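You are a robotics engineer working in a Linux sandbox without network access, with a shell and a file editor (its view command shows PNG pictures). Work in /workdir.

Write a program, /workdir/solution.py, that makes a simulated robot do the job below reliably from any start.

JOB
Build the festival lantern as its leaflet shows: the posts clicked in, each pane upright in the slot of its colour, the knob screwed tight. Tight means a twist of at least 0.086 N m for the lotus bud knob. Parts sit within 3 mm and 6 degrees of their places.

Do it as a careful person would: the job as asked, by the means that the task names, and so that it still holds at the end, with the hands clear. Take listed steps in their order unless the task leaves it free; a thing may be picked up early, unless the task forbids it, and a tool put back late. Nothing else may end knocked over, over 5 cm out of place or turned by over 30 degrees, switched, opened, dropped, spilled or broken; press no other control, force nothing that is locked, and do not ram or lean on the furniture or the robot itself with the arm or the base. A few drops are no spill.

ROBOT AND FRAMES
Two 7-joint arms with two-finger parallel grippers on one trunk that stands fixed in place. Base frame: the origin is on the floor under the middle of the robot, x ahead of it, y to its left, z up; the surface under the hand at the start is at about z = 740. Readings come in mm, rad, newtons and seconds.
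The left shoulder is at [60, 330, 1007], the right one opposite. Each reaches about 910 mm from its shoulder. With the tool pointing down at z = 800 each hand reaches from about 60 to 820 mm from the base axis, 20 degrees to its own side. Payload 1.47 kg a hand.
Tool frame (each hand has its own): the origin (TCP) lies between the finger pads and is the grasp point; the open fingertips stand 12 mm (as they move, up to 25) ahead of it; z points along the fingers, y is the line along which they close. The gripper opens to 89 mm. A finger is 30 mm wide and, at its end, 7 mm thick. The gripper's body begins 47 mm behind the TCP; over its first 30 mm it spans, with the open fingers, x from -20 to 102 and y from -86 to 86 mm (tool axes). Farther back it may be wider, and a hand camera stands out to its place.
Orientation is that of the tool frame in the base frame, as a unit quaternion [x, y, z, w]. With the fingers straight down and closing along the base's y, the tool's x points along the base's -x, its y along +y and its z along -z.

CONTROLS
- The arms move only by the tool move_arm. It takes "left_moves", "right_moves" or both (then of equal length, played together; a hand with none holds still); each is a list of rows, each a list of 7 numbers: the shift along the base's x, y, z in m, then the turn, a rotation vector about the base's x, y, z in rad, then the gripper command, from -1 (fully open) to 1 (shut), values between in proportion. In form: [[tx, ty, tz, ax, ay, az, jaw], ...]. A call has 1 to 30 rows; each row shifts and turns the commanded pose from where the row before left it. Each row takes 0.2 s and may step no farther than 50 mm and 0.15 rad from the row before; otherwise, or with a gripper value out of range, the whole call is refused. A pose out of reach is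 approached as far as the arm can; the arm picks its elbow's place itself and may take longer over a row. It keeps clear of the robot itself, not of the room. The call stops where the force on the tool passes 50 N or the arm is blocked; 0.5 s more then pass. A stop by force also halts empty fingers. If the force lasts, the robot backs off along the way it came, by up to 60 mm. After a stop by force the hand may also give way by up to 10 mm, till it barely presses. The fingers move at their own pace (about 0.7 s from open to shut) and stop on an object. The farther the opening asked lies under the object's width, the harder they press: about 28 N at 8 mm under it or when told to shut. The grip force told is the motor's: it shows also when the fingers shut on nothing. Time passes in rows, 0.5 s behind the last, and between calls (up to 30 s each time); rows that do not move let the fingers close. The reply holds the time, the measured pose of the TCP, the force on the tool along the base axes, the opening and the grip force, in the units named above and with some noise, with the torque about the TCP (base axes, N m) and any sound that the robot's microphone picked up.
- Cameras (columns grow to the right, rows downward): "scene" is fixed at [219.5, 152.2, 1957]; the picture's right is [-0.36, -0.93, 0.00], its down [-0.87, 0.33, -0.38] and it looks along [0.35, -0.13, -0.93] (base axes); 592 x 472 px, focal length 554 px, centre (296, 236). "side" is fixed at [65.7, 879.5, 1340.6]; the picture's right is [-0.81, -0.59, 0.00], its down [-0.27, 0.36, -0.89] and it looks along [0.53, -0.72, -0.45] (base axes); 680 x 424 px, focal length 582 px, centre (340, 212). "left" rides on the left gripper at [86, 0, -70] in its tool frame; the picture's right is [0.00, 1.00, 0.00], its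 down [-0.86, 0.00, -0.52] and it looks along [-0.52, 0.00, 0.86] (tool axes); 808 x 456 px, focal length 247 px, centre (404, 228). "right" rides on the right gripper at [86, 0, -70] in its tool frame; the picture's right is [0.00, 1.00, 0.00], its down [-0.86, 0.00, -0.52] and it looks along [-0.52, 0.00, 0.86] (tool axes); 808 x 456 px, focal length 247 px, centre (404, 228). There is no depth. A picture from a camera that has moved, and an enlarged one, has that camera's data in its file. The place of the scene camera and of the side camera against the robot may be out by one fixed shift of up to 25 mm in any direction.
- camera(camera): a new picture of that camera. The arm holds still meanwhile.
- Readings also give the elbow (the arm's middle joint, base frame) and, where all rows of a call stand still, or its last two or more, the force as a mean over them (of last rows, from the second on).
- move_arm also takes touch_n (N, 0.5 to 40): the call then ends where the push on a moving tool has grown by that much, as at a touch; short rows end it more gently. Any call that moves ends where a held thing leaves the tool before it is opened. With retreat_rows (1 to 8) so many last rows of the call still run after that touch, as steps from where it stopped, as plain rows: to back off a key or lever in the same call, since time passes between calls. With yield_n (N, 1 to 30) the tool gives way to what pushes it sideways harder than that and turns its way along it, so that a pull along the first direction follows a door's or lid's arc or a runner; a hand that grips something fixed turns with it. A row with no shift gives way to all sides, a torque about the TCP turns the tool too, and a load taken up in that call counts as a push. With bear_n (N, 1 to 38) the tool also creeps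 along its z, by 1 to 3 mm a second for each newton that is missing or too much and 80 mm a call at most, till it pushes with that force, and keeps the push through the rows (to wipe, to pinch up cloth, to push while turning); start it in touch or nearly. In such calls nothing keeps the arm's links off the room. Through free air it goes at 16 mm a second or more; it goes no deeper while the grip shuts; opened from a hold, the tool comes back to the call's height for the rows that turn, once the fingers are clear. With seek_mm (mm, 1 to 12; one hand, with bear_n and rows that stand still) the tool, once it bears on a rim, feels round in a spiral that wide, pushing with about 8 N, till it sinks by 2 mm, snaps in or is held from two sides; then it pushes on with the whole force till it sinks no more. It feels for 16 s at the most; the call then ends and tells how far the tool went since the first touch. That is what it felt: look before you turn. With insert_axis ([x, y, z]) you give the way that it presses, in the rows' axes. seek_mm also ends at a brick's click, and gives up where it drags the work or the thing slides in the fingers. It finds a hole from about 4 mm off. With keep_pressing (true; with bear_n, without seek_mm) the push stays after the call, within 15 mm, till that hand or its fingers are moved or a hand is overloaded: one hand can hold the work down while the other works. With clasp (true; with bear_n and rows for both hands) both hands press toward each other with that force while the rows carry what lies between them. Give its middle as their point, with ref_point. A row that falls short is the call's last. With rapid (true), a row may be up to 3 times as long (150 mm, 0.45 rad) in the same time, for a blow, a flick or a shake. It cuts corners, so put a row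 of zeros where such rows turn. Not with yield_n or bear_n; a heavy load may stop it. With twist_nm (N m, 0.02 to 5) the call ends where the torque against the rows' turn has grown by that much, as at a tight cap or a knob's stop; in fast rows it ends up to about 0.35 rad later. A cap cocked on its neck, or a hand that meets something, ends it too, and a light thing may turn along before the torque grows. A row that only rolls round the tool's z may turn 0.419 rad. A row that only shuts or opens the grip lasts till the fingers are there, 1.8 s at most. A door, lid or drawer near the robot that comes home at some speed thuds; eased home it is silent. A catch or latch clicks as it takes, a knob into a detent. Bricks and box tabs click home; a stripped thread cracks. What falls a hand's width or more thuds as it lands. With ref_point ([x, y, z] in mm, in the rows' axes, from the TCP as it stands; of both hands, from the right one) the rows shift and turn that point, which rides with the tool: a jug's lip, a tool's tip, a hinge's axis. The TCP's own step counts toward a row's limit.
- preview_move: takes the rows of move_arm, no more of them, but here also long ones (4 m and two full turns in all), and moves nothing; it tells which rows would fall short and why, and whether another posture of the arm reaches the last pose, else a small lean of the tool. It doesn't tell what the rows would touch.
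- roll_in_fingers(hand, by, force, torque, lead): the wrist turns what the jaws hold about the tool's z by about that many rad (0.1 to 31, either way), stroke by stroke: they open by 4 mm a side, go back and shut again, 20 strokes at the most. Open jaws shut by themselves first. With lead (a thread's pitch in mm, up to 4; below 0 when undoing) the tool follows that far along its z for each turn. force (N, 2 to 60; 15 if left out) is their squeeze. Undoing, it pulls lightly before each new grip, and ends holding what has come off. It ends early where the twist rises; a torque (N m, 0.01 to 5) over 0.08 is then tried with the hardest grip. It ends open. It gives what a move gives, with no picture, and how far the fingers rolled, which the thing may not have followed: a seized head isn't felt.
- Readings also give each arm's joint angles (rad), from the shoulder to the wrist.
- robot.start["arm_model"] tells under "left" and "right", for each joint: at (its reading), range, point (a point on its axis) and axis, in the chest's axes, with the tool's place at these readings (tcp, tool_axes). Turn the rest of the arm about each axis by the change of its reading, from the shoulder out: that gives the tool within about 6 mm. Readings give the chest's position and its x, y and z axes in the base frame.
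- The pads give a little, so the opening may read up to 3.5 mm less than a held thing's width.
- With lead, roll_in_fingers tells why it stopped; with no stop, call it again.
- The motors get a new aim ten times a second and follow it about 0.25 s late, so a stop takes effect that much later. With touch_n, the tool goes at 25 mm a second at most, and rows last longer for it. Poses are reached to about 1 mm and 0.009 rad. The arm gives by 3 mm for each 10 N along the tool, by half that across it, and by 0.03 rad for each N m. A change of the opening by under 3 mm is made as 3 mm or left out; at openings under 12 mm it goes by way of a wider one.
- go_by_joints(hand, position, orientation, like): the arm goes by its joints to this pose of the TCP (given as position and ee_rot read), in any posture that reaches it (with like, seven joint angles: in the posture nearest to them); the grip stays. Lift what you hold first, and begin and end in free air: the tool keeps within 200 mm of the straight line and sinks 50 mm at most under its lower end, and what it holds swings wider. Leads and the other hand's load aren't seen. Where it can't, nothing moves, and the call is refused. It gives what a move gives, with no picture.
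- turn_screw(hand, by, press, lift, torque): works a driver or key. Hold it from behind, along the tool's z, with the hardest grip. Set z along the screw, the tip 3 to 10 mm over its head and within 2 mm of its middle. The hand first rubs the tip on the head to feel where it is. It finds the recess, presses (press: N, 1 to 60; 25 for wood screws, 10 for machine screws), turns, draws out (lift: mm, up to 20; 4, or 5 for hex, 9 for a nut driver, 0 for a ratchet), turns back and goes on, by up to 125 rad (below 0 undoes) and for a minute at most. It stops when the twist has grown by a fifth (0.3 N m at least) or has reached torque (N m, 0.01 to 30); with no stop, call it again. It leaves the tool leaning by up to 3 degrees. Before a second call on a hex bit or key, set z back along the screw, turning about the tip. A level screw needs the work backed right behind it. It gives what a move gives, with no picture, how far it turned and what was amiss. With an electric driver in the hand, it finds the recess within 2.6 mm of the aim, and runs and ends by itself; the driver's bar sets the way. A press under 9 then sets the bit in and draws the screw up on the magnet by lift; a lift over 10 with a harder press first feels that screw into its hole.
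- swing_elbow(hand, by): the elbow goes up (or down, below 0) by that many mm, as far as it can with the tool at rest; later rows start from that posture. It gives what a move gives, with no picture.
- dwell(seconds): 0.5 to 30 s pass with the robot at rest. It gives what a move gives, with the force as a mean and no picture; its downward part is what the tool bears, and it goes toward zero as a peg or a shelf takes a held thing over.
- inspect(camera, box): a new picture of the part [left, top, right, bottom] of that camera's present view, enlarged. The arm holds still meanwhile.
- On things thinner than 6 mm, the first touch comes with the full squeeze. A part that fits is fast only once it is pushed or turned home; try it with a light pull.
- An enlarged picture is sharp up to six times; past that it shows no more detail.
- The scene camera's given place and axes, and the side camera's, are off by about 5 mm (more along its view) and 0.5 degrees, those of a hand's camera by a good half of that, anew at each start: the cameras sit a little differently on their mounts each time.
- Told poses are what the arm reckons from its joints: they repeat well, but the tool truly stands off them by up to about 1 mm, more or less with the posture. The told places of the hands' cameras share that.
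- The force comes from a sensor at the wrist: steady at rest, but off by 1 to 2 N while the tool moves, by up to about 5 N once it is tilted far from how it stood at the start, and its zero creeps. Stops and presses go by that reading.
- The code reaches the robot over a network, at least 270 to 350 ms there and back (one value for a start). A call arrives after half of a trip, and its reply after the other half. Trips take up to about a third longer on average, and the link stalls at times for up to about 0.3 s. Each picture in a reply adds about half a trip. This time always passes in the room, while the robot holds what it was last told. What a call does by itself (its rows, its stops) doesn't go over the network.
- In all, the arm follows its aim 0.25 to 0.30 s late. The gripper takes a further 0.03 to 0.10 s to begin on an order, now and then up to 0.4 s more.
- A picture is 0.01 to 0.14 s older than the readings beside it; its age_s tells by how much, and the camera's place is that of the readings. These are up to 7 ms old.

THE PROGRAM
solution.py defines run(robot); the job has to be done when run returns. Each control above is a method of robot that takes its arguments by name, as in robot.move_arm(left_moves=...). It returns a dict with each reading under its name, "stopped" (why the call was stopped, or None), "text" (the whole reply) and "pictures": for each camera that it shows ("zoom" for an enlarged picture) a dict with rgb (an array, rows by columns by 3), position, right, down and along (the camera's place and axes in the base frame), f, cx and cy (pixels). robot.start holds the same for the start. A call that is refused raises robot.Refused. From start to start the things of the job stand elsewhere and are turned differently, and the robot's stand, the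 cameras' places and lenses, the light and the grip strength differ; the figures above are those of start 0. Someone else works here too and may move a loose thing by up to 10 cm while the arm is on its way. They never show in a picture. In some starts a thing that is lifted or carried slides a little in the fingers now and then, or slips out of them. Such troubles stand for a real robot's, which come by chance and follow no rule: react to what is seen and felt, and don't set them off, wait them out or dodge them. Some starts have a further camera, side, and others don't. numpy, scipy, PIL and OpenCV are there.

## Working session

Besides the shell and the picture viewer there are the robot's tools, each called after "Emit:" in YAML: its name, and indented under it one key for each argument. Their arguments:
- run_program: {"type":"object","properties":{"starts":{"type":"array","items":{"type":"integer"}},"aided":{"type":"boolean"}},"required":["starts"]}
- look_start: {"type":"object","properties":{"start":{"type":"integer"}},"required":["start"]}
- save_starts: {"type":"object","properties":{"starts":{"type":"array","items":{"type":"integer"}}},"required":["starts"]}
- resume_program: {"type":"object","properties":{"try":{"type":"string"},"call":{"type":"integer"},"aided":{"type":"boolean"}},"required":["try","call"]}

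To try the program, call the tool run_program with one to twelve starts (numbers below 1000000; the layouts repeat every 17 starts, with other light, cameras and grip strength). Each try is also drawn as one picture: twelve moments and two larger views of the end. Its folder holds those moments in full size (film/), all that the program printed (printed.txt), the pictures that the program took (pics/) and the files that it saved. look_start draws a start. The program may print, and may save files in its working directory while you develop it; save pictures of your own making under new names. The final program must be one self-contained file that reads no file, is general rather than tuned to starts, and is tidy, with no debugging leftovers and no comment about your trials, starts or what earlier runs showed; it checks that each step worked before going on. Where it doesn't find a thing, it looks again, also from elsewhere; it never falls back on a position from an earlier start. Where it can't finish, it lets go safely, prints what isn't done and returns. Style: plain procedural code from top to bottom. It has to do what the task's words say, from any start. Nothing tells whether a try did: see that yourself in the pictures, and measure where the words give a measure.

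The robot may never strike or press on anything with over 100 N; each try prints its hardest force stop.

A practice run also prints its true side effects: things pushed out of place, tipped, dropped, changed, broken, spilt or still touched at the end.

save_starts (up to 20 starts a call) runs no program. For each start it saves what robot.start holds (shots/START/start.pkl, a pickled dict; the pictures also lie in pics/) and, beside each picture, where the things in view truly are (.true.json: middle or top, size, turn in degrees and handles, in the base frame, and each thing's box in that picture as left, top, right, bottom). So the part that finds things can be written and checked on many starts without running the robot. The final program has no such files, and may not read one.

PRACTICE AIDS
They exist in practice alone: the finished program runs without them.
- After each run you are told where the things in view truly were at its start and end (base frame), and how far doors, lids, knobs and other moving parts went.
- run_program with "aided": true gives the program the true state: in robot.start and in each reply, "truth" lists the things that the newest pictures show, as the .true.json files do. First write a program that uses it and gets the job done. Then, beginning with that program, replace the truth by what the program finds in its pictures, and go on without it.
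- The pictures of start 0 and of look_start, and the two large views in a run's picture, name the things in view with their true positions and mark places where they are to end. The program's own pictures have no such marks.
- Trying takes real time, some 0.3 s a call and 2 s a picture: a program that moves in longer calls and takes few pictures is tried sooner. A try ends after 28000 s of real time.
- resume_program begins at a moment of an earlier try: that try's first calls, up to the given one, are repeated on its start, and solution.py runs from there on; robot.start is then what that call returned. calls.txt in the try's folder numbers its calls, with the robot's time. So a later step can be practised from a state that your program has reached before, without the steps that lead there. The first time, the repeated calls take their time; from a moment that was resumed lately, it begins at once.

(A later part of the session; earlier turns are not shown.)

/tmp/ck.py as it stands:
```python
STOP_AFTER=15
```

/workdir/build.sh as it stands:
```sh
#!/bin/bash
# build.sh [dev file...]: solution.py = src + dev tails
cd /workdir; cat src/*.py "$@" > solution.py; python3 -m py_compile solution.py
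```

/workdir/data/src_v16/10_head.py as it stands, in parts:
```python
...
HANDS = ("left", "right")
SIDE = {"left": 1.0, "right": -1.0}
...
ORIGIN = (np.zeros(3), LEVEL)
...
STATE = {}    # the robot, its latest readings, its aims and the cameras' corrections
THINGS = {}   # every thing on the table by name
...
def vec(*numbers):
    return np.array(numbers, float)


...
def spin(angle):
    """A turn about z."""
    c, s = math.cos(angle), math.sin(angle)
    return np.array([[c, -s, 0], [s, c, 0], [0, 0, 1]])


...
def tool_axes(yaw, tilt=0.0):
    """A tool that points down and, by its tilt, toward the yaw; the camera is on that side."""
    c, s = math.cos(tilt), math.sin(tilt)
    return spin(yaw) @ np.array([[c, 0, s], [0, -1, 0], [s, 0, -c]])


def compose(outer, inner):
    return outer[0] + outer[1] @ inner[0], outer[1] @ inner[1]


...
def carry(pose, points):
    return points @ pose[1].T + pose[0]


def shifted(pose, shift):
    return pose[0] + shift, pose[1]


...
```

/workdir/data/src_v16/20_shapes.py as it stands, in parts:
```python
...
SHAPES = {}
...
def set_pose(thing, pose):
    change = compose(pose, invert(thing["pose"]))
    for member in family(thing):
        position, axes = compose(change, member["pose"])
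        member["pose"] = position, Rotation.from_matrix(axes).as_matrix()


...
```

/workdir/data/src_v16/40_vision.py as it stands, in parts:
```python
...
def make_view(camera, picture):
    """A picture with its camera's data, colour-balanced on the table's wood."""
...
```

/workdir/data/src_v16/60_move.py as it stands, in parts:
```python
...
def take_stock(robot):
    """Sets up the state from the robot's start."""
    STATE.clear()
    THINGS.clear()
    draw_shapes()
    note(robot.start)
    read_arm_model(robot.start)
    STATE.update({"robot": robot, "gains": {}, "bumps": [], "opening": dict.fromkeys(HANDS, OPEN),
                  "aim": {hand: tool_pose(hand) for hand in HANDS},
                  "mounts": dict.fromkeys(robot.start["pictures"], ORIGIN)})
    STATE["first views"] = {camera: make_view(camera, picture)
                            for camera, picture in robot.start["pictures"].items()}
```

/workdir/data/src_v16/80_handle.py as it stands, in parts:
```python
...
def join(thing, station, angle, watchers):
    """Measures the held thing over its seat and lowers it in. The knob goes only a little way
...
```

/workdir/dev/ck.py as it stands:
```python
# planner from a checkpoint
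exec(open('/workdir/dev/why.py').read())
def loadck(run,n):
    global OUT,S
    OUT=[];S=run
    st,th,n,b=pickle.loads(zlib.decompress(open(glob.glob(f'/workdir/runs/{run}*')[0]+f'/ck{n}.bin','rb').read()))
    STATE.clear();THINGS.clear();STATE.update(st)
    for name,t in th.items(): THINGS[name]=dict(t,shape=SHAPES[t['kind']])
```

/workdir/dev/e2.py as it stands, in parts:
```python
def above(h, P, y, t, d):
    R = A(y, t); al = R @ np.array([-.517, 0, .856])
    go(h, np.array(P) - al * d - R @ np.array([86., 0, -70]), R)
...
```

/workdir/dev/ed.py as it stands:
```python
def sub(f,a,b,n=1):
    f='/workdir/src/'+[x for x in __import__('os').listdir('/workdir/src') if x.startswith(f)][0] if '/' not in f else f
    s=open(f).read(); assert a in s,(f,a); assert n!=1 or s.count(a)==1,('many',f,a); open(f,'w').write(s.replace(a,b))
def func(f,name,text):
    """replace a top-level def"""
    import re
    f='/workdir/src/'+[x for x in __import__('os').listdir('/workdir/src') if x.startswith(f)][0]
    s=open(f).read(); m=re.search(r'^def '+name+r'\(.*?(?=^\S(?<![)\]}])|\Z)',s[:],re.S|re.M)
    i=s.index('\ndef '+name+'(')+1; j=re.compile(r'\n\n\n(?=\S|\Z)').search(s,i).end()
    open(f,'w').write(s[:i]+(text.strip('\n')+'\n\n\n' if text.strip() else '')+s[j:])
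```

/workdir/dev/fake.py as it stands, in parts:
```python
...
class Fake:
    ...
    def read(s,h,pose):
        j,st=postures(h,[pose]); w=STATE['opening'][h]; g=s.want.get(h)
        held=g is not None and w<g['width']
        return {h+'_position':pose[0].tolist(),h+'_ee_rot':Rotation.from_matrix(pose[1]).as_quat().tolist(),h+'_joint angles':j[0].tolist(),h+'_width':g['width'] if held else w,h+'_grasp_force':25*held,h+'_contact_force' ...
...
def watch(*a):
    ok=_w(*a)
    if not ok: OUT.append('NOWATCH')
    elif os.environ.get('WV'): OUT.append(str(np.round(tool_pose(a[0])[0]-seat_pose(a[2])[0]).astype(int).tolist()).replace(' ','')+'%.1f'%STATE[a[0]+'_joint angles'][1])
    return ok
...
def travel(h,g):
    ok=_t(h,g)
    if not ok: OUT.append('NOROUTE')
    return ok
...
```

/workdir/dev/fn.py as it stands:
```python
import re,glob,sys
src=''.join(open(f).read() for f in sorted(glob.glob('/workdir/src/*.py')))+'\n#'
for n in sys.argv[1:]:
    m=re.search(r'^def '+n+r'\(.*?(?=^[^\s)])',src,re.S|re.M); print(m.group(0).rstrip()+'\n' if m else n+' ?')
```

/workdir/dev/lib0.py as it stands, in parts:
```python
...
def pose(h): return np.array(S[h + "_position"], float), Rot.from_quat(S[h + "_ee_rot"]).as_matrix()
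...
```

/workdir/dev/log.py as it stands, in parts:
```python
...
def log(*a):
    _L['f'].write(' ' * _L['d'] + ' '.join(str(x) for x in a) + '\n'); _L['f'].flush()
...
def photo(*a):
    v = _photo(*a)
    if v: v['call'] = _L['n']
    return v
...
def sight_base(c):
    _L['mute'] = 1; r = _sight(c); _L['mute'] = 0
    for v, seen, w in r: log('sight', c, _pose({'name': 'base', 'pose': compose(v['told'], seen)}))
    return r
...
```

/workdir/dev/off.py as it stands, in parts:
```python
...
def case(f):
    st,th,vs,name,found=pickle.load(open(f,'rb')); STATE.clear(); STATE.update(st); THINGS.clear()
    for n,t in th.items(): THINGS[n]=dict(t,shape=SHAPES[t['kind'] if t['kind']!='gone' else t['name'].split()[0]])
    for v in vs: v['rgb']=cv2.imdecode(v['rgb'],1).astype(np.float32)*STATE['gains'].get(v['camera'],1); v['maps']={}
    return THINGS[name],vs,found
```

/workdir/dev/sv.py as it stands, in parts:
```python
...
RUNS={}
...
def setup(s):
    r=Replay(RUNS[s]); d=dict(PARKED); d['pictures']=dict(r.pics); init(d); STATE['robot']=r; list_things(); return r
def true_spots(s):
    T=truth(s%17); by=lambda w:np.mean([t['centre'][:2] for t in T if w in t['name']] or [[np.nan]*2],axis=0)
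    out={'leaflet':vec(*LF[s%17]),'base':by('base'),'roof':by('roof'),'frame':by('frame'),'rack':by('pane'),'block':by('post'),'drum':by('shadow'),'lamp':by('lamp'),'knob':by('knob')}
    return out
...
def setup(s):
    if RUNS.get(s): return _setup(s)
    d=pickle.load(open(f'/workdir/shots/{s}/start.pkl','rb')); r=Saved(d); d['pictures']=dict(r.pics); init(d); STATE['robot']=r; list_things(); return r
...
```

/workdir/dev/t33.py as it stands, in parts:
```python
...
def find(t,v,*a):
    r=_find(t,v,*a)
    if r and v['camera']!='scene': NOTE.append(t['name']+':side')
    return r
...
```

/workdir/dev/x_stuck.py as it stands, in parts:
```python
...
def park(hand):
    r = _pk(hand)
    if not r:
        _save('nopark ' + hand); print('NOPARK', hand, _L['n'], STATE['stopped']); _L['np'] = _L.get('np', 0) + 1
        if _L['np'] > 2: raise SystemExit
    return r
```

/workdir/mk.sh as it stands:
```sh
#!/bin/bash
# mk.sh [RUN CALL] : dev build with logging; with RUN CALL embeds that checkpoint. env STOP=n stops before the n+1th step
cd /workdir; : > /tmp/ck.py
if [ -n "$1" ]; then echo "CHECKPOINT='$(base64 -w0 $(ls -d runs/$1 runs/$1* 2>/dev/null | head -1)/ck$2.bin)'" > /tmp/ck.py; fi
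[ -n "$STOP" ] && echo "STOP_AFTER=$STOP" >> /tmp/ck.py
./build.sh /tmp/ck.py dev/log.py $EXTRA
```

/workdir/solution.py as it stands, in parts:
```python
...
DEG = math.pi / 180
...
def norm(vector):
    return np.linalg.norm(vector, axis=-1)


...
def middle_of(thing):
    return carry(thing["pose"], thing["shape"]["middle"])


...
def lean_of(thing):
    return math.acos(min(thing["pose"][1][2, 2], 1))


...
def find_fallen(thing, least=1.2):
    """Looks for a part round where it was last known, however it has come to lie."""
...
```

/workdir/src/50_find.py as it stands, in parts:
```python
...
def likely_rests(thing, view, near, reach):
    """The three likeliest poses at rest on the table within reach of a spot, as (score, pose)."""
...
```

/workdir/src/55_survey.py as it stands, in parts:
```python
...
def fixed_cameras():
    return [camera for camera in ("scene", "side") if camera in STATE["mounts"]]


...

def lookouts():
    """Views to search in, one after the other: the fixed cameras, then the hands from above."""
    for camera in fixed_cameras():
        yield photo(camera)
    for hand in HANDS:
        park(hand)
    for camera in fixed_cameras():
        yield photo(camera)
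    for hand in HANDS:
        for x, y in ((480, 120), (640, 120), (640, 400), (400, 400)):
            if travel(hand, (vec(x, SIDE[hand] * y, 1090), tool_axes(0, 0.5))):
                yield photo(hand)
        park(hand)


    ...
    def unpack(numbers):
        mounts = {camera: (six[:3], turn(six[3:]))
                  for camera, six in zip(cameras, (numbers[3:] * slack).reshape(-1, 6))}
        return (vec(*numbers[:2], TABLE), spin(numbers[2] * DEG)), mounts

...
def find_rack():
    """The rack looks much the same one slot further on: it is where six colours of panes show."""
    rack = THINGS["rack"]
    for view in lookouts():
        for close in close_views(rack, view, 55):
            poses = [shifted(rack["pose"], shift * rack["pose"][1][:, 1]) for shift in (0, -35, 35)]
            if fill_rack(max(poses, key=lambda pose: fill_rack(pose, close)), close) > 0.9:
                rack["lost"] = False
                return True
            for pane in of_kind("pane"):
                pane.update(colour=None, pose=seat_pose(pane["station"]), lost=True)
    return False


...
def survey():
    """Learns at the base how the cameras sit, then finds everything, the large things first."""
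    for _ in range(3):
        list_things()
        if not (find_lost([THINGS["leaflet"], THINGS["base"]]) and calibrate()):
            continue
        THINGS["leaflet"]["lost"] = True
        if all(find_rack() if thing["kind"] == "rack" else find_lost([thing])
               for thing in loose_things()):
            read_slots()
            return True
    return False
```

```bash
cd /workdir && grep -n 'fixed_cameras\|"side"\|STATE\["mounts"\]' src/*.py; n=0; for d in runs/0{37,39,47}_*; do [ -f $d/pics/000_side.json ] && n=$((n+1)); done; echo side in $n of $(ls -d runs/0{37,39,47}_* | wc -l); ls shots/10*/pics/000_side.json | wc -l; python3 dev/fn.py look_round find_fallen | cut -c1-110; grep -c 'view:left\|view:right' runs/0{25,29,30,31,38}_*/log.txt | head -0; for f in runs/0{25,29,30,31,38,48}_*/log.txt; do awk '/> calibrate/{exit} /> find .*view:(left|right|side)/{print FILENAME, $0}' $f; done | cut -c1-80
```

```text
src/40_vision.py:39:    return compose(compose(view["told"], STATE["mounts"][view["camera"]]), view["error"])
src/55_survey.py:10:def fixed_cameras():
src/55_survey.py:11:    return [camera for camera in ("scene", "side") if camera in STATE["mounts"]]
src/55_survey.py:29:    for camera in fixed_cameras():
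src/55_survey.py:33:    for camera in fixed_cameras():
src/55_survey.py:133:    cameras, base = list(STATE["mounts"]), THINGS["base"]
src/55_survey.py:154:    pose, STATE["mounts"] = unpack(solution.x)
src/55_survey.py:161:    sightings = [sighting for camera in fixed_cameras() for sighting in sight_base(camera)]
src/57_fallen.py:35:    views = [photo(camera, around) for camera in fixed_cameras()]
src/80_handle.py:9:    for camera in (hand, *fixed_cameras()):
src/80_handle.py:397:        watchers = [watcher] if watch(watcher, thing, station) else fixed_cameras()
side in 29 of 36
41
def look_round(spot, aways=(70, 200, 330), levels=(990, 1070), leans=(0.2, 0.7)):
    """Views from many sides of what lies round a spot on the table."""
    around, rays = spot + grid(span(130, 65), span(130, 65), (5, 130)), [np.zeros(3)]
    for hand in HANDS:
        park(hand)
    views = [photo(camera, around) for camera in fixed_cameras()]
    for hand, count in zip(sorted(HANDS, key=lambda hand: norm(spot - shoulder(hand))), (3, 2)):
        tree, lens = obstacles(hand), lens_of(hand)
        options = viewpoints(hand, spot, tree, aways, levels, leans)
        for _ in range(count):
            ranked = []
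            for pose, awkward in options:
                view = lens_at(lens, pose)
                ray = view["told"][0] - spot
                novelty = min(norm(unit(ray) - np.array(rays)).min(), 0.7)
                ranked.append((norm(ray) / 600 + 0.4 * awkward - 1.5 * novelty
                               - in_sight(view, around, []).mean(), pose))
            if go_and_look(hand, ranked, tree):
                views.append(photo(hand, around))
                rays.append(unit(lens_of(hand)["told"][0] - spot))
        park(hand)
    return [view for view in views if view]

def find_fallen(thing, least=1.2):
    """Looks for a part round where it was last known, however it has come to lie."""
    start, spot = thing["pose"], vec(*middle_of(thing)[:2], TABLE)
    views = look_round(spot)
    stations = [station for station in thing["stations"] if station["host"]]
    near = [other for other in known_things([thing])
            if other["host"] is None and not is_askew(other) and other["kind"] != "leaflet"
            and norm(other["pose"][0] - spot) < 300]
    fit(views, [resting(other) for other in near])
    for other in near:
        set_pose(other, at_rest(other, other["pose"]))
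    poses = [pose for view in views[::3] for _, pose in likely_rests(thing, view, spot, 230)[:2]]
    poses += [start, *map(seat_pose, stations), *likely_poses(thing, views, spot)]
    poses += likely_rods(thing, views, spot) if thing["kind"] == "post" else []
    fits = [found for pose in poses for found in fit_freely(thing, views, pose, near)]
    for poses_like in (rests_like, turns_like) if fits else ():
        set_pose(thing, max(fits, key=lambda found: found[0])[1])
        for pose in poses_like(thing):
            fits += fit_freely(thing, views, pose, near)
    merit, pose = max(fits, key=lambda found: found[0], default=(0, start))
    thing["lost"] = merit < least
    set_pose(thing, start if thing["lost"] else pose)
    if thing["lost"]:
        return False
    if thing["kind"] == "pane":
        tell_top(thing, views)
    pose = thing["pose"]
    if not any(is_near_seat(thing, station) and fit_seated(thing, station, views)
               for station in stations):
        set_pose(thing, pose)
        thing.update(lost=False, failures=[])
        if not is_askew(thing):
            set_pose(thing, at_rest(thing, pose))
    review([other for other in known_things([thing])
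            if norm((middle_of(other) - middle_of(thing))[:2]) < 150], views)
    return True

runs/025_start18/log.txt   > find base view:side
runs/031_start10/log.txt   > find rack view:side
runs/038_start51/log.txt   > find leaflet view:side
runs/038_start58/log.txt   > find rack view:side
runs/038_start61/log.txt   > find base view:side
runs/038_start61/log.txt   > find rack view:side
runs/038_start61/log.txt   > find base view:side
runs/038_start61/log.txt   > find rack view:side
runs/038_start61/log.txt   > find base view:left
runs/038_start61/log.txt   > find rack view:left
runs/048_start75/log.txt   > find leaflet view:side
runs/048_start82/log.txt   > find rack view:side
```

```bash
cd /workdir; cat dev/t9.py; ls shots/fallen | wc -l; ls shots/fallen | head -5; sed -n 385,410p src/80_handle.py
```

```text
# find_fallen on the saved cases
exec(open('/workdir/dev/off.py').read())
import re
_ff=fit_freely
def fit_freely(t,v,p,n):
    r=_ff(t,v,p,n); ALL.extend(r); return r
fs=sorted(glob.glob('data/fallen/'+sys.argv[1]+'*.pkl')); k,n=map(int,sys.argv[2].split('/'))
for f in fs[k::n]:
    t,vs,found=case(f); ALL=[]; look_round=lambda s: vs; t0=time.time()
    ok=find_fallen(t); m=middle_of(t); tr=re.findall(r"\[([-\d., ]+)\] yaw (\S+) tilt (\d+)",found.split('TRUTH')[-1])
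    tr=min([(norm(vec(*eval(a))-m),a,c) for a,b,c in tr],default=(0,'','')); ALL.sort(key=lambda r:-r[0])
    rivals=[r for r in ALL if norm(r[1][0]-ALL[0][1][0])>8][:1]
    print(os.path.basename(f)[:-4],t['name'],ok,m.round(),f'tilt {lean_of(t)/DEG:.0f}',t['host'],'askew' if is_askew(t) else '',f'| off {tr[0]:.1f} tilt {tr[2]} |',*[f'{r[0]:.2f}' for r in ALL[:1]+rivals],f'{time.time()-t0:.0f}s',flush=True)
0
    for _ in range(3):
        grip = dict(thing["grip"], pose=invert(thing["in hand"]))
        cost, better = best_stance(hand, obstacles(hand, family(thing), parked=True), thing,
                                   seat_pose(station), station["rise"], grip)
        angle = better if cost < math.inf else angle
        if not (park(other_hand(hand)) and thing["host"] == hand
                and travel(hand, tool_over(thing, station, angle, station["rise"]))
                and thing["host"] == hand):
            return False
        if station["host"] is None:
            return lower(thing, station)
        watcher = other_hand(hand)
        watchers = [watcher] if watch(watcher, thing, station) else fixed_cameras()
        if thing["host"] == hand and join(thing, station, angle, watchers):
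            return True
        if thing["host"] != hand:
            return False
        station["poor views"].append(tool_pose(watcher)[0])
        go(hand, shifted(tool_pose(hand),
                         max(station["rise"] - height_over(thing, station), 0) * UP))
        if thing["host"] != hand or THINGS[station["host"]]["lost"]:
            return False
    return False


def press(post, _station):ls: cannot access 'shots/fallen': No such file or directory
ls: cannot access 'shots/fallen': No such file or directory
```

```bash
cd /workdir && ls data/fallen 2>/dev/null | wc -l; ls data/fallen | head -80 | tr '\n' ' '; ls data
```

```text
190
026_start0_215.pkl 026_start0_346.pkl 026_start0_56.pkl 026_start12_205.pkl 026_start12_363.pkl 026_start12_518.pkl 026_start12_653.pkl 026_start12_775.pkl 026_start12_81.pkl 026_start3_166.pkl 026_start3_396.pkl 026_start3_54.pkl 026_start7_161.pkl 026_start7_303.pkl 026_start7_533.pkl 026_start7_56.pkl 026_start7_684.pkl 026_start7_803.pkl 026_start7_977.pkl 027_start1_1043.pkl 027_start1_1141.pkl 027_start1_1240.pkl 027_start1_1338.pkl 027_start1_1437.pkl 027_start1_1575.pkl 027_start1_1696.pkl 027_start1_1877.pkl 027_start1_2244.pkl 027_start1_2438.pkl 027_start1_2640.pkl 027_start1_265.pkl 027_start1_2773.pkl 027_start1_2837.pkl 027_start1_529.pkl 027_start1_649.pkl 027_start1_747.pkl 027_start1_76.pkl 027_start1_846.pkl 027_start1_944.pkl 027_start2_1124.pkl 027_start2_1240.pkl 027_start2_1419.pkl 027_start2_1620.pkl 027_start2_1700.pkl 027_start2_286.pkl 027_start2_603.pkl 027_start2_75.pkl 027_start2_816.pkl 027_start2_987.pkl 027_start4_1061.pkl 027_start4_1159.pkl 027_start4_1325.pkl 027_start4_1416.pkl 027_start4_1535.pkl 027_start4_1659.pkl 027_start4_1758.pkl 027_start4_1893.pkl 027_start4_2018.pkl 027_start4_2178.pkl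 027_start4_284.pkl 027_start4_55.pkl 027_start4_606.pkl 027_start4_712.pkl 027_start4_787.pkl 027_start4_876.pkl 027_start4_946.pkl 027_start5_1089.pkl 027_start5_1253.pkl 027_start5_1365.pkl 027_start5_1639.pkl 027_start5_375.pkl 027_start5_473.pkl 027_start5_571.pkl 027_start5_668.pkl 027_start5_765.pkl 027_start5_900.pkl 027_start5_92.pkl 027_start6_1050.pkl 027_start6_1192.pkl 027_start6_1348.pkl fallen
layouts.pkl
parked0.pkl
parked1.pkl
parked2.pkl
parked3.pkl
parked4.pkl
parked5.pkl
parked6.pkl
parked7.pkl
parked8.pkl
solution_v14.py
solution_v16.py
src_v14
src_v16
stand
```

```bash
cd /workdir && cat > /tmp/e.py <<'E'
exec(open('/workdir/dev/ed.py').read())
func('55','fixed_cameras','')
func('55','lookouts','''def lookouts():
    """Views to search in, one after the other: the scene camera's, then the hands' from above."""
    yield photo("scene")
    for hand in HANDS:
        park(hand)
    yield photo("scene")
    for hand in HANDS:
        for x, y in ((480, 120), (640, 120), (640, 400), (400, 400)):
            if travel(hand, (vec(x, SIDE[hand] * y, 1090), tool_axes(0, 0.5))):
                yield photo(hand)
        park(hand)
''')
sub('55','sightings = [sighting for camera in fixed_cameras() for sighting in sight_base(camera)]','sightings = sight_base("scene")')
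sub('57','views = [photo(camera, around) for camera in fixed_cameras()]','views = [photo("scene", around)]')
sub('80','for camera in (hand, *fixed_cameras()):','for camera in (hand, "scene"):')
sub('80','watchers = [watcher] if watch(watcher, thing, station) else fixed_cameras()','watchers = [watcher if watch(watcher, thing, station) else "scene"]')
sub('60','''"mounts": dict.fromkeys(robot.start["pictures"], ORIGIN)})
    STATE["first views"] = {camera: make_view(camera, picture)
                            for camera, picture in robot.start["pictures"].items()}''','''"mounts": dict.fromkeys(("scene", *HANDS), ORIGIN)})
    STATE["first views"] = {camera: make_view(camera, robot.start["pictures"][camera])
                            for camera in STATE["mounts"]}''')
sub('55','''    pose, STATE["mounts"] = unpack(solution.x)
''','''    pose, STATE["mounts"] = unpack(solution.x)
    set_pose(leaflet, shifted(leaflet["pose"], (pose[0] - base["pose"][0]) * (1, 1, 0)))
''')
sub('55','cameras, base = list(STATE["mounts"]), THINGS["base"]','cameras, base, leaflet = list(STATE["mounts"]), THINGS["base"], THINGS["leaflet"]')
sub('55','''        THINGS["leaflet"]["lost"] = True
''','''        find(THINGS["leaflet"], photo("scene"))
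''')
E
python3 /tmp/e.py; grep -n 'watchers' src/*.py; python3 dev/fn.py calibrate survey; grep -n 'fixed_cameras\|first views\|mounts' dev/log.py dev/fake.py dev/x_stuck.py | cut -c1-160; cat dev/x_stuck.py; sed -n 120,200p dev/log.py | cut -c1-220
```

```text
src/80_handle.py:276:def look_at_joint(thing, station, watchers):
src/80_handle.py:282:              for camera in watchers]
src/80_handle.py:287:    if watchers and not matches(root, views):
src/80_handle.py:371:def join(thing, station, angle, watchers):
src/80_handle.py:375:    if not (look_at_joint(thing, station, watchers) and norm(seat_pose(station)[0] - seat) < 12
src/80_handle.py:378:    return thing["kind"] != "knob" or (look_at_joint(thing, station, watchers)
src/80_handle.py:397:        watchers = [watcher if watch(watcher, thing, station) else "scene"]
src/80_handle.py:398:        if thing["host"] == hand and join(thing, station, angle, watchers):
def calibrate():
    """Looks at the base with every camera, the hands' from several sides, to learn their mounts."""
    sightings = sight_base("scene")
    for hand in HANDS:
        toward = (THINGS["base"]["pose"][0] - shoulder(hand)) * (1, 1, 0)
        bearing, count = heading(toward), len(sightings)
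        for lean, roll, height in ((0.1, 1.3, 205), (0.7, 0, 190), (0.1, -1.3, 205), (0, 0, 190)):
            spot = shoulder(hand) + unit(toward) * min(norm(toward) - 15, 640 + 120 * lean)
            axes = tool_axes(bearing, lean) @ spin(roll)
            if travel(hand, (vec(*spot[:2], TABLE + height), axes)):
                sightings += sight_base(hand)
        park(hand)
        if len(sightings) < count + 3:
            return False
    return solve_mounts(sightings)

def survey():
    """Learns at the base how the cameras sit, then finds everything, the large things first."""
    for _ in range(3):
        list_things()
        if not (find_lost([THINGS["leaflet"], THINGS["base"]]) and calibrate()):
            continue
        find(THINGS["leaflet"], photo("scene"))
        if all(find_rack() if thing["kind"] == "rack" else find_lost([thing])
               for thing in loose_things()):
            read_slots()
            return True
    return False

dev/log.py:63:    st = {k: v for k, v in STATE.items() if k not in ('robot', 'first views', 'truth')}
dev/log.py:85:_solve = solve_mounts
dev/log.py:86:def solve_mounts(s):
dev/log.py:88:    for v, seen, w in s: log('  resid', v['camera'], _pose({'name': '', 'pose': compose(compose(v['told'], STATE['mounts'][v['camera']]), seen)}))
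dev/log.py:91:    st = {k: v for k, v in STATE.items() if k not in ('robot', 'first views', 'truth')}
dev/log.py:92:    st['first views'] = {c: dict(v, rgb=np.zeros(v['rgb'].shape, np.uint8), maps={}) for c, v in STATE['first views'].items()}
dev/log.py:133:    for c, m in STATE['mounts'].items(): log('mount', c, m[0], turn_of(m[1]) / DEG)

_pm = plan_move
def plan_move(thing, goals):
    r = _pm(thing, goals)
    if thing['kind'] in ('post', 'pane') and thing['host'] in HOLDERS and (r is None or r[0] is None):
        _save('noplan'); print('NOPLAN', thing['name'], _L['n']); raise SystemExit
    return r
_pk = park
def park(hand):
    r = _pk(hand)
    if not r:
        _save('nopark ' + hand); print('NOPARK', hand, _L['n'], STATE['stopped']); _L['np'] = _L.get('np', 0) + 1
        if _L['np'] > 2: raise SystemExit
    return r
    except Exception: print(traceback.format_exc()[-700:]); log(traceback.format_exc()); raise
def take_stock(robot):
    if not CHECKPOINT: return _stock(robot)
    st, th, n, b = pickle.loads(zlib.decompress(base64.b64decode(CHECKPOINT)))
    draw_shapes(); STATE.update(st); STATE['robot'] = robot; _L['n'] = n; _L['skip'] = b
    for name, t in th.items(): THINGS[name] = dict({'stations': []}, **t, shape=SHAPES[t['kind']])
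    globals()['go_by_joints'] = lambda *a, _g=go_by_joints: _L['brings'] < b or _g(*a)
def run(robot):
    _L['f'] = open('log.txt', 'w'); t0 = _time.process_time()
    try: _run(Logged(robot))
    except SystemExit: pass
    except Exception: print(traceback.format_exc()[-900:]); log(traceback.format_exc())
    for t in THINGS.values(): log('END', _pose(t), t['host'], t['lost'], t['colour'])
    for c, m in STATE['mounts'].items(): log('mount', c, m[0], turn_of(m[1]) / DEG)
    print(f"cpu {_time.process_time() - t0:.0f}s calls {_L['n']} time {STATE['time']:.0f}")
```

```bash
cd /workdir && python3 dev/fn.py look_at_joint join; grep -n 'look_at_joint' src/*.py; grep -m2 'sight scene\|solved' runs/025_start18/log.txt; for f in runs/0{2,3,4}*/log.txt; do grep -q '> calibrate' $f && ! grep -q 'sight scene' $f && echo NO SCENE $f; done; cat > /tmp/c.py <<'E'
exec(open('/workdir/dev/sv.py').read())
out=[]
for s in [s for s in sorted(RUNS) if s<1000][int(sys.argv[1])::2]:
    setup(s); T=true_spots(s); b=THINGS['base']; v=photo('scene')
    sc,p=likely_rests(b,v,vec(*T['base'],0),60)[0]; set_pose(b,p); b['lost']=False
    r=sight_base('scene')
    out.append((s,round(compose(r[0][0]['told'],r[0][1])[0][2]-740) if r else None))
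print(out)
E
export OMP_NUM_THREADS=1 OPENBLAS_NUM_THREADS=1; python3 /tmp/c.py 0 & python3 /tmp/c.py 1; wait
```

```text
def look_at_joint(thing, station, watchers):
    """Measures the held thing and what it goes into, in the same pictures. False if either is
    not as it should be."""
    hand, root = thing["host"], root_of(THINGS[station["host"]])
    own = [view for view in (photo(hand), photo(hand, joint_of(station))) if view]
    across = [photo(camera, np.r_[room_round([thing], 35), joint_of(station)])
              for camera in watchers]
    views = own + [view for view in across if view]
    set_pose(root, at_rest(root, root["pose"]))
    start = root["pose"]
    held = fit_held(thing, views, [root], len(views) - len(own))
    if watchers and not matches(root, views):
        set_pose(root, start)
        search(root, views, 8, 0.05)
        held = fit_held(thing, views, [root], len(views) - len(own))
    pose, stands = root["pose"], matches(root, views)
    if not stands:
        stands = find_again(root, hand, None) and norm(root["pose"][0] - pose[0]) < 1.5
        if stands:
            set_pose(root, pose)
    level_out(root)
    return held and stands

def join(thing, station, angle, watchers):
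    """Measures the held thing over its seat and lowers it in. The knob goes only a little way
    down its stud, so it is looked at once more."""
    seat = seat_pose(station)[0]
    if not (look_at_joint(thing, station, watchers) and norm(seat_pose(station)[0] - seat) < 12
            and insert(thing, station, angle)):
        return False
    return thing["kind"] != "knob" or (look_at_joint(thing, station, watchers)
                                       and height_over(thing, station) < station["short"])

src/80_handle.py:276:def look_at_joint(thing, station, watchers):
src/80_handle.py:358:            and thing["host"] == hand and look_at_joint(thing, station, [])):
src/80_handle.py:375:    if not (look_at_joint(thing, station, watchers) and norm(seat_pose(station)[0] - seat) < 12
src/80_handle.py:378:    return thing["kind"] != "knob" or (look_at_joint(thing, station, watchers)
  sight scene base [ 638.3 -112.4  761.9] yaw -18.0 z [-0.1 -0.5]
  solved base [ 611.3 -111.3  740. ] yaw -17.9 z [-0. -0.]
[(3, 24), (13, 26), (16, 14), (19, 22), (22, 10), (30, 13), (51, 16), (53, 14), (55, 11), (57, 15), (59, 16), (61, 33), (63, 25), (65, 13), (67, 20), (69, 25), (71, 18), (73, 9), (75, 13), (77, 1), (79, 21), (81, 26), (83, 13), (85, 27)]
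[(1, 23), (11, 32), (15, 13), (18, 23), (21, 11), (25, 26), (50, 8), (52, 27), (54, 17), (56, 16), (58, 25), (60, 12), (62, 16), (64, 15), (66, 10), (68, 12), (70, 8), (72, 24), (74, 10), (76, 22), (78, 23), (80, 21), (82, 20), (84, 13), (86, 14)]
```

```bash
cd /workdir && STOP=1 ./mk.sh && python3 -c "import ast;ast.parse(open('solution.py').read())" && cat > /tmp/d.py <<'E'
exec(open('/workdir/dev/off.py').read())
import re
fs=[f for f in sorted(glob.glob('data/fallen/03[01]*.pkl'))]
for f in fs[::2]:
    res=[]
    for drop in (0,1):
        t,vs,found=case(f)
        if not any(v['camera']=='side' for v in vs): break
        vs=[v for v in vs if not(drop and v['camera']=='side')]; look_round=lambda s: vs
        ok=find_fallen(t); m=middle_of(t); tr=re.findall(r"\[([-\d., ]+)\] yaw (\S+) tilt (\d+)",found.split('TRUTH')[-1])
        res.append((ok,round(min([norm(vec(*eval(a))-m) for a,b,c in tr],default=-1)),round(lean_of(t)/DEG)))
    if res: print(os.path.basename(f)[:-4],t['name'],res,flush=True)
E
export OMP_NUM_THREADS=1 OPENBLAS_NUM_THREADS=1; nohup python3 /tmp/d.py > /tmp/d.out 2>&1 &
sleep 1
```

```text
(no output)
```

Emit:
run_program:
  starts: [75,82,85,58,61,81]

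```text
start 75: the program ran to its end; ended at 147 s after 59 calls; force stops 0; side effects: none; picture: runs/051_start75/film.png
truly, at the start (base frame, mm): lantern base middle [611.0, 42.0, 756.0], turned -78.0 degrees; lantern lamp middle [805.0, 9.0, 790.0], turned -93.0 degrees; shadow drum middle [922.0, -166.0, 768.0], turned -81.0 degrees; carp pane middle [642.0, -180.0, 805.0], turned -78.0 degrees; star pane middle [745.0, -159.0, 805.0], turned -78.0 degrees; lotus pane middle [574.0, -195.0, 805.0], turned -78.0 degrees; moon pane middle [677.0, -173.0, 805.0], turned -78.0 degrees; hare pane middle [608.0, -188.0, 805.0], turned -78.0 degrees; drum pane middle [711.0, -166.0, 805.0], turned -78.0 degrees; top frame middle [716.0, 426.0, 772.0], turned 89.0 degrees; lantern roof middle [676.0, -401.0, 762.0], turned 16.0 degrees; lantern post middle [674.0, 246.0, 813.0], turned -86.0 degrees; lantern post middle [714.0, 249.0, 813.0], turned -86.0 degrees; lantern post middle [754.0, 252.0, 813.0], turned -86.0 degrees; lantern post middle [677.0, 206.0, 813.0], turned -86.0 degrees; lantern post middle [717.0, 209.0, 813.0], turned -86.0 degrees
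truly, at the end (base frame, mm): lantern base middle [611.0, 42.0, 756.0], turned -78.0 degrees; lantern lamp middle [805.0, 9.0, 790.0], turned -93.0 degrees; shadow drum middle [922.0, -166.0, 768.0], turned -81.0 degrees; carp pane middle [642.0, -180.0, 805.0], turned -78.0 degrees; star pane middle [745.0, -159.0, 805.0], turned -78.0 degrees; lotus pane middle [574.0, -195.0, 805.0], turned -78.0 degrees; moon pane middle [677.0, -173.0, 805.0], turned -78.0 degrees; hare pane middle [608.0, -188.0, 805.0], turned -78.0 degrees; drum pane middle [711.0, -166.0, 805.0], turned -78.0 degrees; top frame middle [716.0, 426.0, 772.0], turned 89.0 degrees; lantern roof middle [676.0, -401.0, 762.0], turned 16.0 degrees; lantern post middle [674.0, 246.0, 813.0], turned -86.0 degrees; lantern post middle [714.0, 249.0, 813.0], turned -86.0 degrees; lantern post middle [754.0, 252.0, 813.0], turned -86.0 degrees; lantern post middle [677.0, 206.0, 813.0], turned -86.0 degrees; lantern post middle [717.0, 209.0, 813.0], turned -86.0 degrees
cpu 32s calls 59 time 147

start 82: the program ran to its end; ended at 178 s after 75 calls; force stops 0; side effects: none; picture: runs/051_start82/film.png
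truly, at the start (base frame, mm): lantern base middle [671.0, 50.0, 756.0], turned -95.0 degrees; lantern lamp middle [500.0, 223.0, 790.0], turned -8.0 degrees; shadow drum middle [458.0, 93.0, 768.0], turned -29.0 degrees; carp pane middle [708.0, -158.0, 805.0], turned -102.0 degrees; star pane middle [810.0, -180.0, 805.0], turned -102.0 degrees; lotus pane middle [639.0, -144.0, 805.0], turned -102.0 degrees; moon pane middle [742.0, -166.0, 805.0], turned -102.0 degrees; hare pane middle [673.0, -151.0, 805.0], turned -102.0 degrees; drum pane middle [776.0, -173.0, 805.0], turned -102.0 degrees; top frame middle [651.0, 404.0, 772.0], turned 143.0 degrees; lantern roof middle [643.0, -374.0, 762.0], turned 9.0 degrees; lantern post middle [563.0, 243.0, 813.0], turned -86.0 degrees; lantern post middle [603.0, 246.0, 813.0], turned -86.0 degrees; lantern post middle [643.0, 248.0, 813.0], turned -86.0 degrees; lantern post middle [565.0, 203.0, 813.0], turned -86.0 degrees; lantern post middle [605.0, 206.0, 813.0], turned -86.0 degrees
truly, at the end (base frame, mm): lantern base middle [671.0, 50.0, 756.0], turned -95.0 degrees; lantern lamp middle [500.0, 223.0, 790.0], turned -8.0 degrees; shadow drum middle [458.0, 93.0, 768.0], turned -29.0 degrees; carp pane middle [708.0, -158.0, 805.0], turned -102.0 degrees; star pane middle [810.0, -180.0, 805.0], turned -102.0 degrees; lotus pane middle [639.0, -144.0, 805.0], turned -102.0 degrees; moon pane middle [742.0, -166.0, 805.0], turned -102.0 degrees; hare pane middle [673.0, -151.0, 805.0], turned -102.0 degrees; drum pane middle [776.0, -173.0, 805.0], turned -102.0 degrees; top frame middle [651.0, 404.0, 772.0], turned 143.0 degrees; lantern roof middle [643.0, -374.0, 762.0], turned 9.0 degrees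; lantern post middle [563.0, 243.0, 813.0], turned -86.0 degrees; lantern post middle [603.0, 246.0, 813.0], turned -86.0 degrees; lantern post middle [643.0, 248.0, 813.0], turned -86.0 degrees; lantern post middle [565.0, 203.0, 813.0], turned -86.0 degrees; lantern post middle [605.0, 206.0, 813.0], turned -86.0 degrees
cpu 37s calls 75 time 177

start 85: the program ran to its end; ended at 144 s after 61 calls; force stops 0; side effects: none; picture: runs/051_start85/film.png
truly, at the start (base frame, mm): lantern base middle [665.0, -49.0, 756.0], turned -99.0 degrees; lantern lamp middle [495.0, -113.0, 790.0], turned -7.0 degrees; shadow drum middle [849.0, -13.0, 768.0], turned -159.0 degrees; carp pane middle [695.0, -237.0, 805.0], turned -85.0 degrees; star pane middle [800.0, -228.0, 805.0], turned -85.0 degrees; lotus pane middle [626.0, -243.0, 805.0], turned -85.0 degrees; moon pane middle [730.0, -234.0, 805.0], turned -85.0 degrees; hare pane middle [661.0, -240.0, 805.0], turned -85.0 degrees; drum pane middle [765.0, -231.0, 805.0], turned -85.0 degrees; top frame middle [579.0, 365.0, 772.0], turned 167.0 degrees; lantern roof middle [574.0, -524.0, 762.0], turned 31.0 degrees; lantern post middle [598.0, 175.0, 813.0], turned -79.0 degrees; lantern post middle [638.0, 183.0, 813.0], turned -79.0 degrees; lantern post middle [677.0, 191.0, 813.0], turned -79.0 degrees; lantern post middle [606.0, 136.0, 813.0], turned -79.0 degrees; lantern post middle [646.0, 144.0, 813.0], turned -79.0 degrees
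truly, at the end (base frame, mm): lantern base middle [665.0, -49.0, 756.0], turned -99.0 degrees; lantern lamp middle [495.0, -113.0, 790.0], turned -7.0 degrees; shadow drum middle [849.0, -13.0, 768.0], turned -159.0 degrees; carp pane middle [695.0, -237.0, 805.0], turned -85.0 degrees; star pane middle [800.0, -228.0, 805.0], turned -85.0 degrees; lotus pane middle [626.0, -243.0, 805.0], turned -85.0 degrees; moon pane middle [730.0, -234.0, 805.0], turned -85.0 degrees; hare pane middle [661.0, -240.0, 805.0], turned -85.0 degrees; drum pane middle [765.0, -231.0, 805.0], turned -85.0 degrees; top frame middle [579.0, 365.0, 772.0], turned 167.0 degrees; lantern roof middle [574.0, -524.0, 762.0], turned 31.0 degrees; lantern post middle [598.0, 175.0, 813.0], turned -79.0 degrees; lantern post middle [638.0, 183.0, 813.0], turned -79.0 degrees; lantern post middle [677.0, 191.0, 813.0], turned -79.0 degrees; lantern post middle [606.0, 136.0, 813.0], turned -79.0 degrees; lantern post middle [646.0, 144.0, 813.0], turned -79.0 degrees
cpu 33s calls 61 time 144

start 58: the program ran to its end; ended at 173 s after 66 calls; force stops 0; side effects: none; picture: runs/051_start58/film.png
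truly, at the start (base frame, mm): lantern base middle [611.0, 42.0, 756.0], turned -78.0 degrees; lantern lamp middle [805.0, 9.0, 790.0], turned -93.0 degrees; shadow drum middle [922.0, -167.0, 768.0], turned -81.0 degrees; carp pane middle [642.0, -181.0, 805.0], turned -78.0 degrees; star pane middle [745.0, -160.0, 805.0], turned -78.0 degrees; lotus pane middle [574.0, -195.0, 805.0], turned -78.0 degrees; moon pane middle [677.0, -174.0, 805.0], turned -78.0 degrees; hare pane middle [608.0, -188.0, 805.0], turned -78.0 degrees; drum pane middle [711.0, -167.0, 805.0], turned -78.0 degrees; top frame middle [716.0, 426.0, 772.0], turned 89.0 degrees; lantern roof middle [676.0, -402.0, 762.0], turned 16.0 degrees; lantern post middle [674.0, 246.0, 813.0], turned -86.0 degrees; lantern post middle [714.0, 249.0, 813.0], turned -86.0 degrees; lantern post middle [754.0, 252.0, 813.0], turned -86.0 degrees; lantern post middle [677.0, 206.0, 813.0], turned -86.0 degrees; lantern post middle [717.0, 209.0, 813.0], turned -86.0 degrees
truly, at the end (base frame, mm): lantern base middle [611.0, 42.0, 756.0], turned -78.0 degrees; lantern lamp middle [805.0, 9.0, 790.0], turned -93.0 degrees; shadow drum middle [922.0, -167.0, 768.0], turned -81.0 degrees; carp pane middle [642.0, -181.0, 805.0], turned -78.0 degrees; star pane middle [745.0, -160.0, 805.0], turned -78.0 degrees; lotus pane middle [574.0, -195.0, 805.0], turned -78.0 degrees; moon pane middle [677.0, -174.0, 805.0], turned -78.0 degrees; hare pane middle [608.0, -188.0, 805.0], turned -78.0 degrees; drum pane middle [711.0, -167.0, 805.0], turned -78.0 degrees; top frame middle [716.0, 426.0, 772.0], turned 89.0 degrees; lantern roof middle [676.0, -402.0, 762.0], turned 16.0 degrees; lantern post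 middle [674.0, 246.0, 813.0], turned -86.0 degrees; lantern post middle [714.0, 249.0, 813.0], turned -86.0 degrees; lantern post middle [754.0, 252.0, 813.0], turned -86.0 degrees; lantern post middle [677.0, 206.0, 813.0], turned -86.0 degrees; lantern post middle [717.0, 209.0, 813.0], turned -86.0 degrees
cpu 47s calls 66 time 173

start 61: the program ran to its end; ended at 177 s after 78 calls; force stops 0; side effects: none; picture: runs/051_start61/film.png
truly, at the start (base frame, mm): lantern base middle [665.0, -5.0, 756.0], turned 177.0 degrees; lantern lamp middle [866.0, -84.0, 790.0], turned -45.0 degrees; shadow drum middle [836.0, 60.0, 768.0], turned 105.0 degrees; carp pane middle [636.0, -167.0, 805.0], turned -96.0 degrees; star pane middle [740.0, -178.0, 805.0], turned -96.0 degrees; lotus pane middle [567.0, -159.0, 805.0], turned -96.0 degrees; moon pane middle [671.0, -170.0, 805.0], turned -96.0 degrees; hare pane middle [601.0, -163.0, 805.0], turned -96.0 degrees; drum pane middle [706.0, -174.0, 805.0], turned -96.0 degrees; top frame middle [672.0, 392.0, 772.0], turned 22.0 degrees; lantern roof middle [585.0, -373.0, 762.0], turned -47.0 degrees; lantern post middle [550.0, 204.0, 813.0], turned -95.0 degrees; lantern post middle [590.0, 200.0, 813.0], turned -95.0 degrees; lantern post middle [629.0, 197.0, 813.0], turned -95.0 degrees; lantern post middle [546.0, 164.0, 813.0], turned -95.0 degrees; lantern post middle [586.0, 161.0, 813.0], turned -95.0 degrees
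truly, at the end (base frame, mm): lantern base middle [665.0, -5.0, 756.0], turned 177.0 degrees; lantern lamp middle [866.0, -84.0, 790.0], turned -45.0 degrees; shadow drum middle [836.0, 60.0, 768.0], turned 105.0 degrees; carp pane middle [636.0, -167.0, 805.0], turned -96.0 degrees; star pane middle [740.0, -178.0, 805.0], turned -96.0 degrees; lotus pane middle [567.0, -159.0, 805.0], turned -96.0 degrees; moon pane middle [671.0, -170.0, 805.0], turned -96.0 degrees; hare pane middle [601.0, -163.0, 805.0], turned -96.0 degrees; drum pane middle [706.0, -174.0, 805.0], turned -96.0 degrees; top frame middle [672.0, 392.0, 772.0], turned 22.0 degrees; lantern roof middle [585.0, -373.0, 762.0], turned -47.0 degrees; lantern post middle [550.0, 204.0, 813.0], turned -95.0 degrees; lantern post middle [590.0, 200.0, 813.0], turned -95.0 degrees; lantern post middle [629.0, 197.0, 813.0], turned -95.0 degrees; lantern post middle [546.0, 164.0, 813.0], turned -95.0 degrees; lantern post middle [586.0, 161.0, 813.0], turned -95.0 degrees
cpu 37s calls 78 time 176

start 81: the program ran to its end; ended at 153 s after 64 calls; force stops 0; side effects: none; picture: runs/051_start81/film.png
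truly, at the start (base frame, mm): lantern base middle [615.0, 32.0, 756.0], turned -98.0 degrees; lantern lamp middle [772.0, 49.0, 790.0], turned 96.0 degrees; shadow drum middle [695.0, 319.0, 768.0], turned 74.0 degrees; carp pane middle [630.0, -192.0, 805.0], turned -91.0 degrees; star pane middle [735.0, -194.0, 805.0], turned -91.0 degrees; lotus pane middle [560.0, -190.0, 805.0], turned -91.0 degrees; moon pane middle [665.0, -193.0, 805.0], turned -91.0 degrees; hare pane middle [595.0, -191.0, 805.0], turned -91.0 degrees; drum pane middle [700.0, -194.0, 805.0], turned -91.0 degrees; top frame middle [630.0, 512.0, 772.0], turned -88.0 degrees; lantern roof middle [759.0, -370.0, 762.0], turned 160.0 degrees; lantern post middle [527.0, 233.0, 813.0], turned -89.0 degrees; lantern post middle [567.0, 234.0, 813.0], turned -89.0 degrees; lantern post middle [607.0, 234.0, 813.0], turned -89.0 degrees; lantern post middle [527.0, 193.0, 813.0], turned -89.0 degrees; lantern post middle [567.0, 194.0, 813.0], turned -89.0 degrees
truly, at the end (base frame, mm): lantern base middle [615.0, 32.0, 756.0], turned -98.0 degrees; lantern lamp middle [772.0, 49.0, 790.0], turned 96.0 degrees; shadow drum middle [695.0, 319.0, 768.0], turned 74.0 degrees; carp pane middle [630.0, -192.0, 805.0], turned -91.0 degrees; star pane middle [735.0, -194.0, 805.0], turned -91.0 degrees; lotus pane middle [560.0, -190.0, 805.0], turned -91.0 degrees; moon pane middle [665.0, -193.0, 805.0], turned -91.0 degrees; hare pane middle [595.0, -191.0, 805.0], turned -91.0 degrees; drum pane middle [700.0, -194.0, 805.0], turned -91.0 degrees; top frame middle [630.0, 512.0, 772.0], turned -88.0 degrees; lantern roof middle [759.0, -370.0, 762.0], turned 160.0 degrees; lantern post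 middle [527.0, 233.0, 813.0], turned -89.0 degrees; lantern post middle [567.0, 234.0, 813.0], turned -89.0 degrees; lantern post middle [607.0, 234.0, 813.0], turned -89.0 degrees; lantern post middle [527.0, 193.0, 813.0], turned -89.0 degrees; lantern post middle [567.0, 194.0, 813.0], turned -89.0 degrees
cpu 36s calls 64 time 152
```

```bash
cd /workdir; cat > /tmp/a.py <<'E'
exec(open('/workdir/dev/sv.py').read())
import re
for d in sorted(glob.glob(f'runs/{sys.argv[1]}_start*')):
    s=int(d.split('start')[1]); T=true_spots(s); L=open(d+'/log.txt').read(); out=[]
    for n,p,yaw in re.findall(r'END (\w+) \[([-\d. ]+)\] yaw (\S+)',L):
        p=vec(*map(float,p.split())); m=carry((p,spin(float(yaw)*DEG)),SHAPES[n]['middle']) if n!='knob' else p
        if n!='knob': out.append(f'{n} {norm(m[:2]-T[n]):.0f}')
    cols=sorted((float(p.split()[0]),c) for p,c in re.findall(r'END pane \d \[([-\d. ]+)\].* (\w+)\n',L))
    print(s,', '.join(out),''.join(c[0] for _,c in cols),'fill',re.findall(r'< fill_rack (\S+)',L),'other views:',re.findall(r'> find (\w+) view:(?:left|right)',L),'fails',len(re.findall('< find False',L)))
E
python3 /tmp/a.py 051; cat /tmp/d.out
```

```text
58 leaflet 11, base 1, roof 1, frame 1, rack 3, block 12, drum 1, lamp 3 gorbpy fill ['0.14', '0.37', '0.43', '0.30', '0.08', '0.37', '0.41', '0.19', '1.91', '0.53', '0.22', '1.91'] other views: [] fails 0
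61 leaflet 11, base 0, roof 1, frame 1, rack 2, block 7, drum 1, lamp 2 gorbpy fill ['2.38', '0.65', '0.60', '2.38'] other views: [] fails 0
75 leaflet 11, base 0, roof 2, frame 0, rack 1, block 9, drum 2, lamp 1 gorbpy fill ['2.31', '0.28', '0.21', '2.27'] other views: [] fails 0
81 leaflet 12, base 1, roof 0, frame 1, rack 1, block 9, drum 4, lamp 1 gorbpy fill ['2.40', '0.40', '0.41', '2.40'] other views: ['block'] fails 3
82 leaflet 14, base 1, roof 1, frame 1, rack 2, block 10, drum 1, lamp 2 gorbpy fill ['2.25', '0.80', '0.90', '2.26'] other views: [] fails 0
85 leaflet 10, base 1, roof 1, frame 0, rack 1, block 12, drum 1, lamp 1 gorbpy fill ['1.99', '0.33', '0.46', '1.99'] other views: [] fails 0
```

```bash
cd /workdir && python3 - <<'E'
exec(open('/workdir/dev/ed.py').read())
sub('55','close)), close) > 0.9:','close)), close) > 1:')
E
ls data/fallen | cut -c1-3 | uniq -c; sed -i 's/03\[01\]\*/028*/' /tmp/d.py; pkill -f /tmp/d.py; export OMP_NUM_THREADS=1 OPENBLAS_NUM_THREADS=1; nohup python3 /tmp/d.py > /tmp/d.out 2>&1 &
cd /workdir; ./build.sh && md5sum solution.py && awk 'length>100' solution.py | wc -l; python3 -m pyflakes solution.py 2>&1 | head -5; cp solution.py data/solution_v17.py; rm -rf data/src_v17; cp -r src data/src_v17; grep -c 'dev tail' solution.py; timeout 250 python3 dev/fake.py '[0]' 1 2>&1 | tail -3 | cut -c1-300
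```

```text
     19 026
     92 027
     79 028
2f370f43a98c261bcf261bdbe1be57ab  solution.py
0
python3.13: No module named pyflakes
0
0 24s sim552 OK [500. -10.] knobR60 lampL45 drumR50 baseL45 poL0 poL0 poL0 poL0 poL0 poL0 paR0 paR0 paR0 paR20e paR0 paR0 paR20e paR0 frameL0 roofR0 knobR0
```

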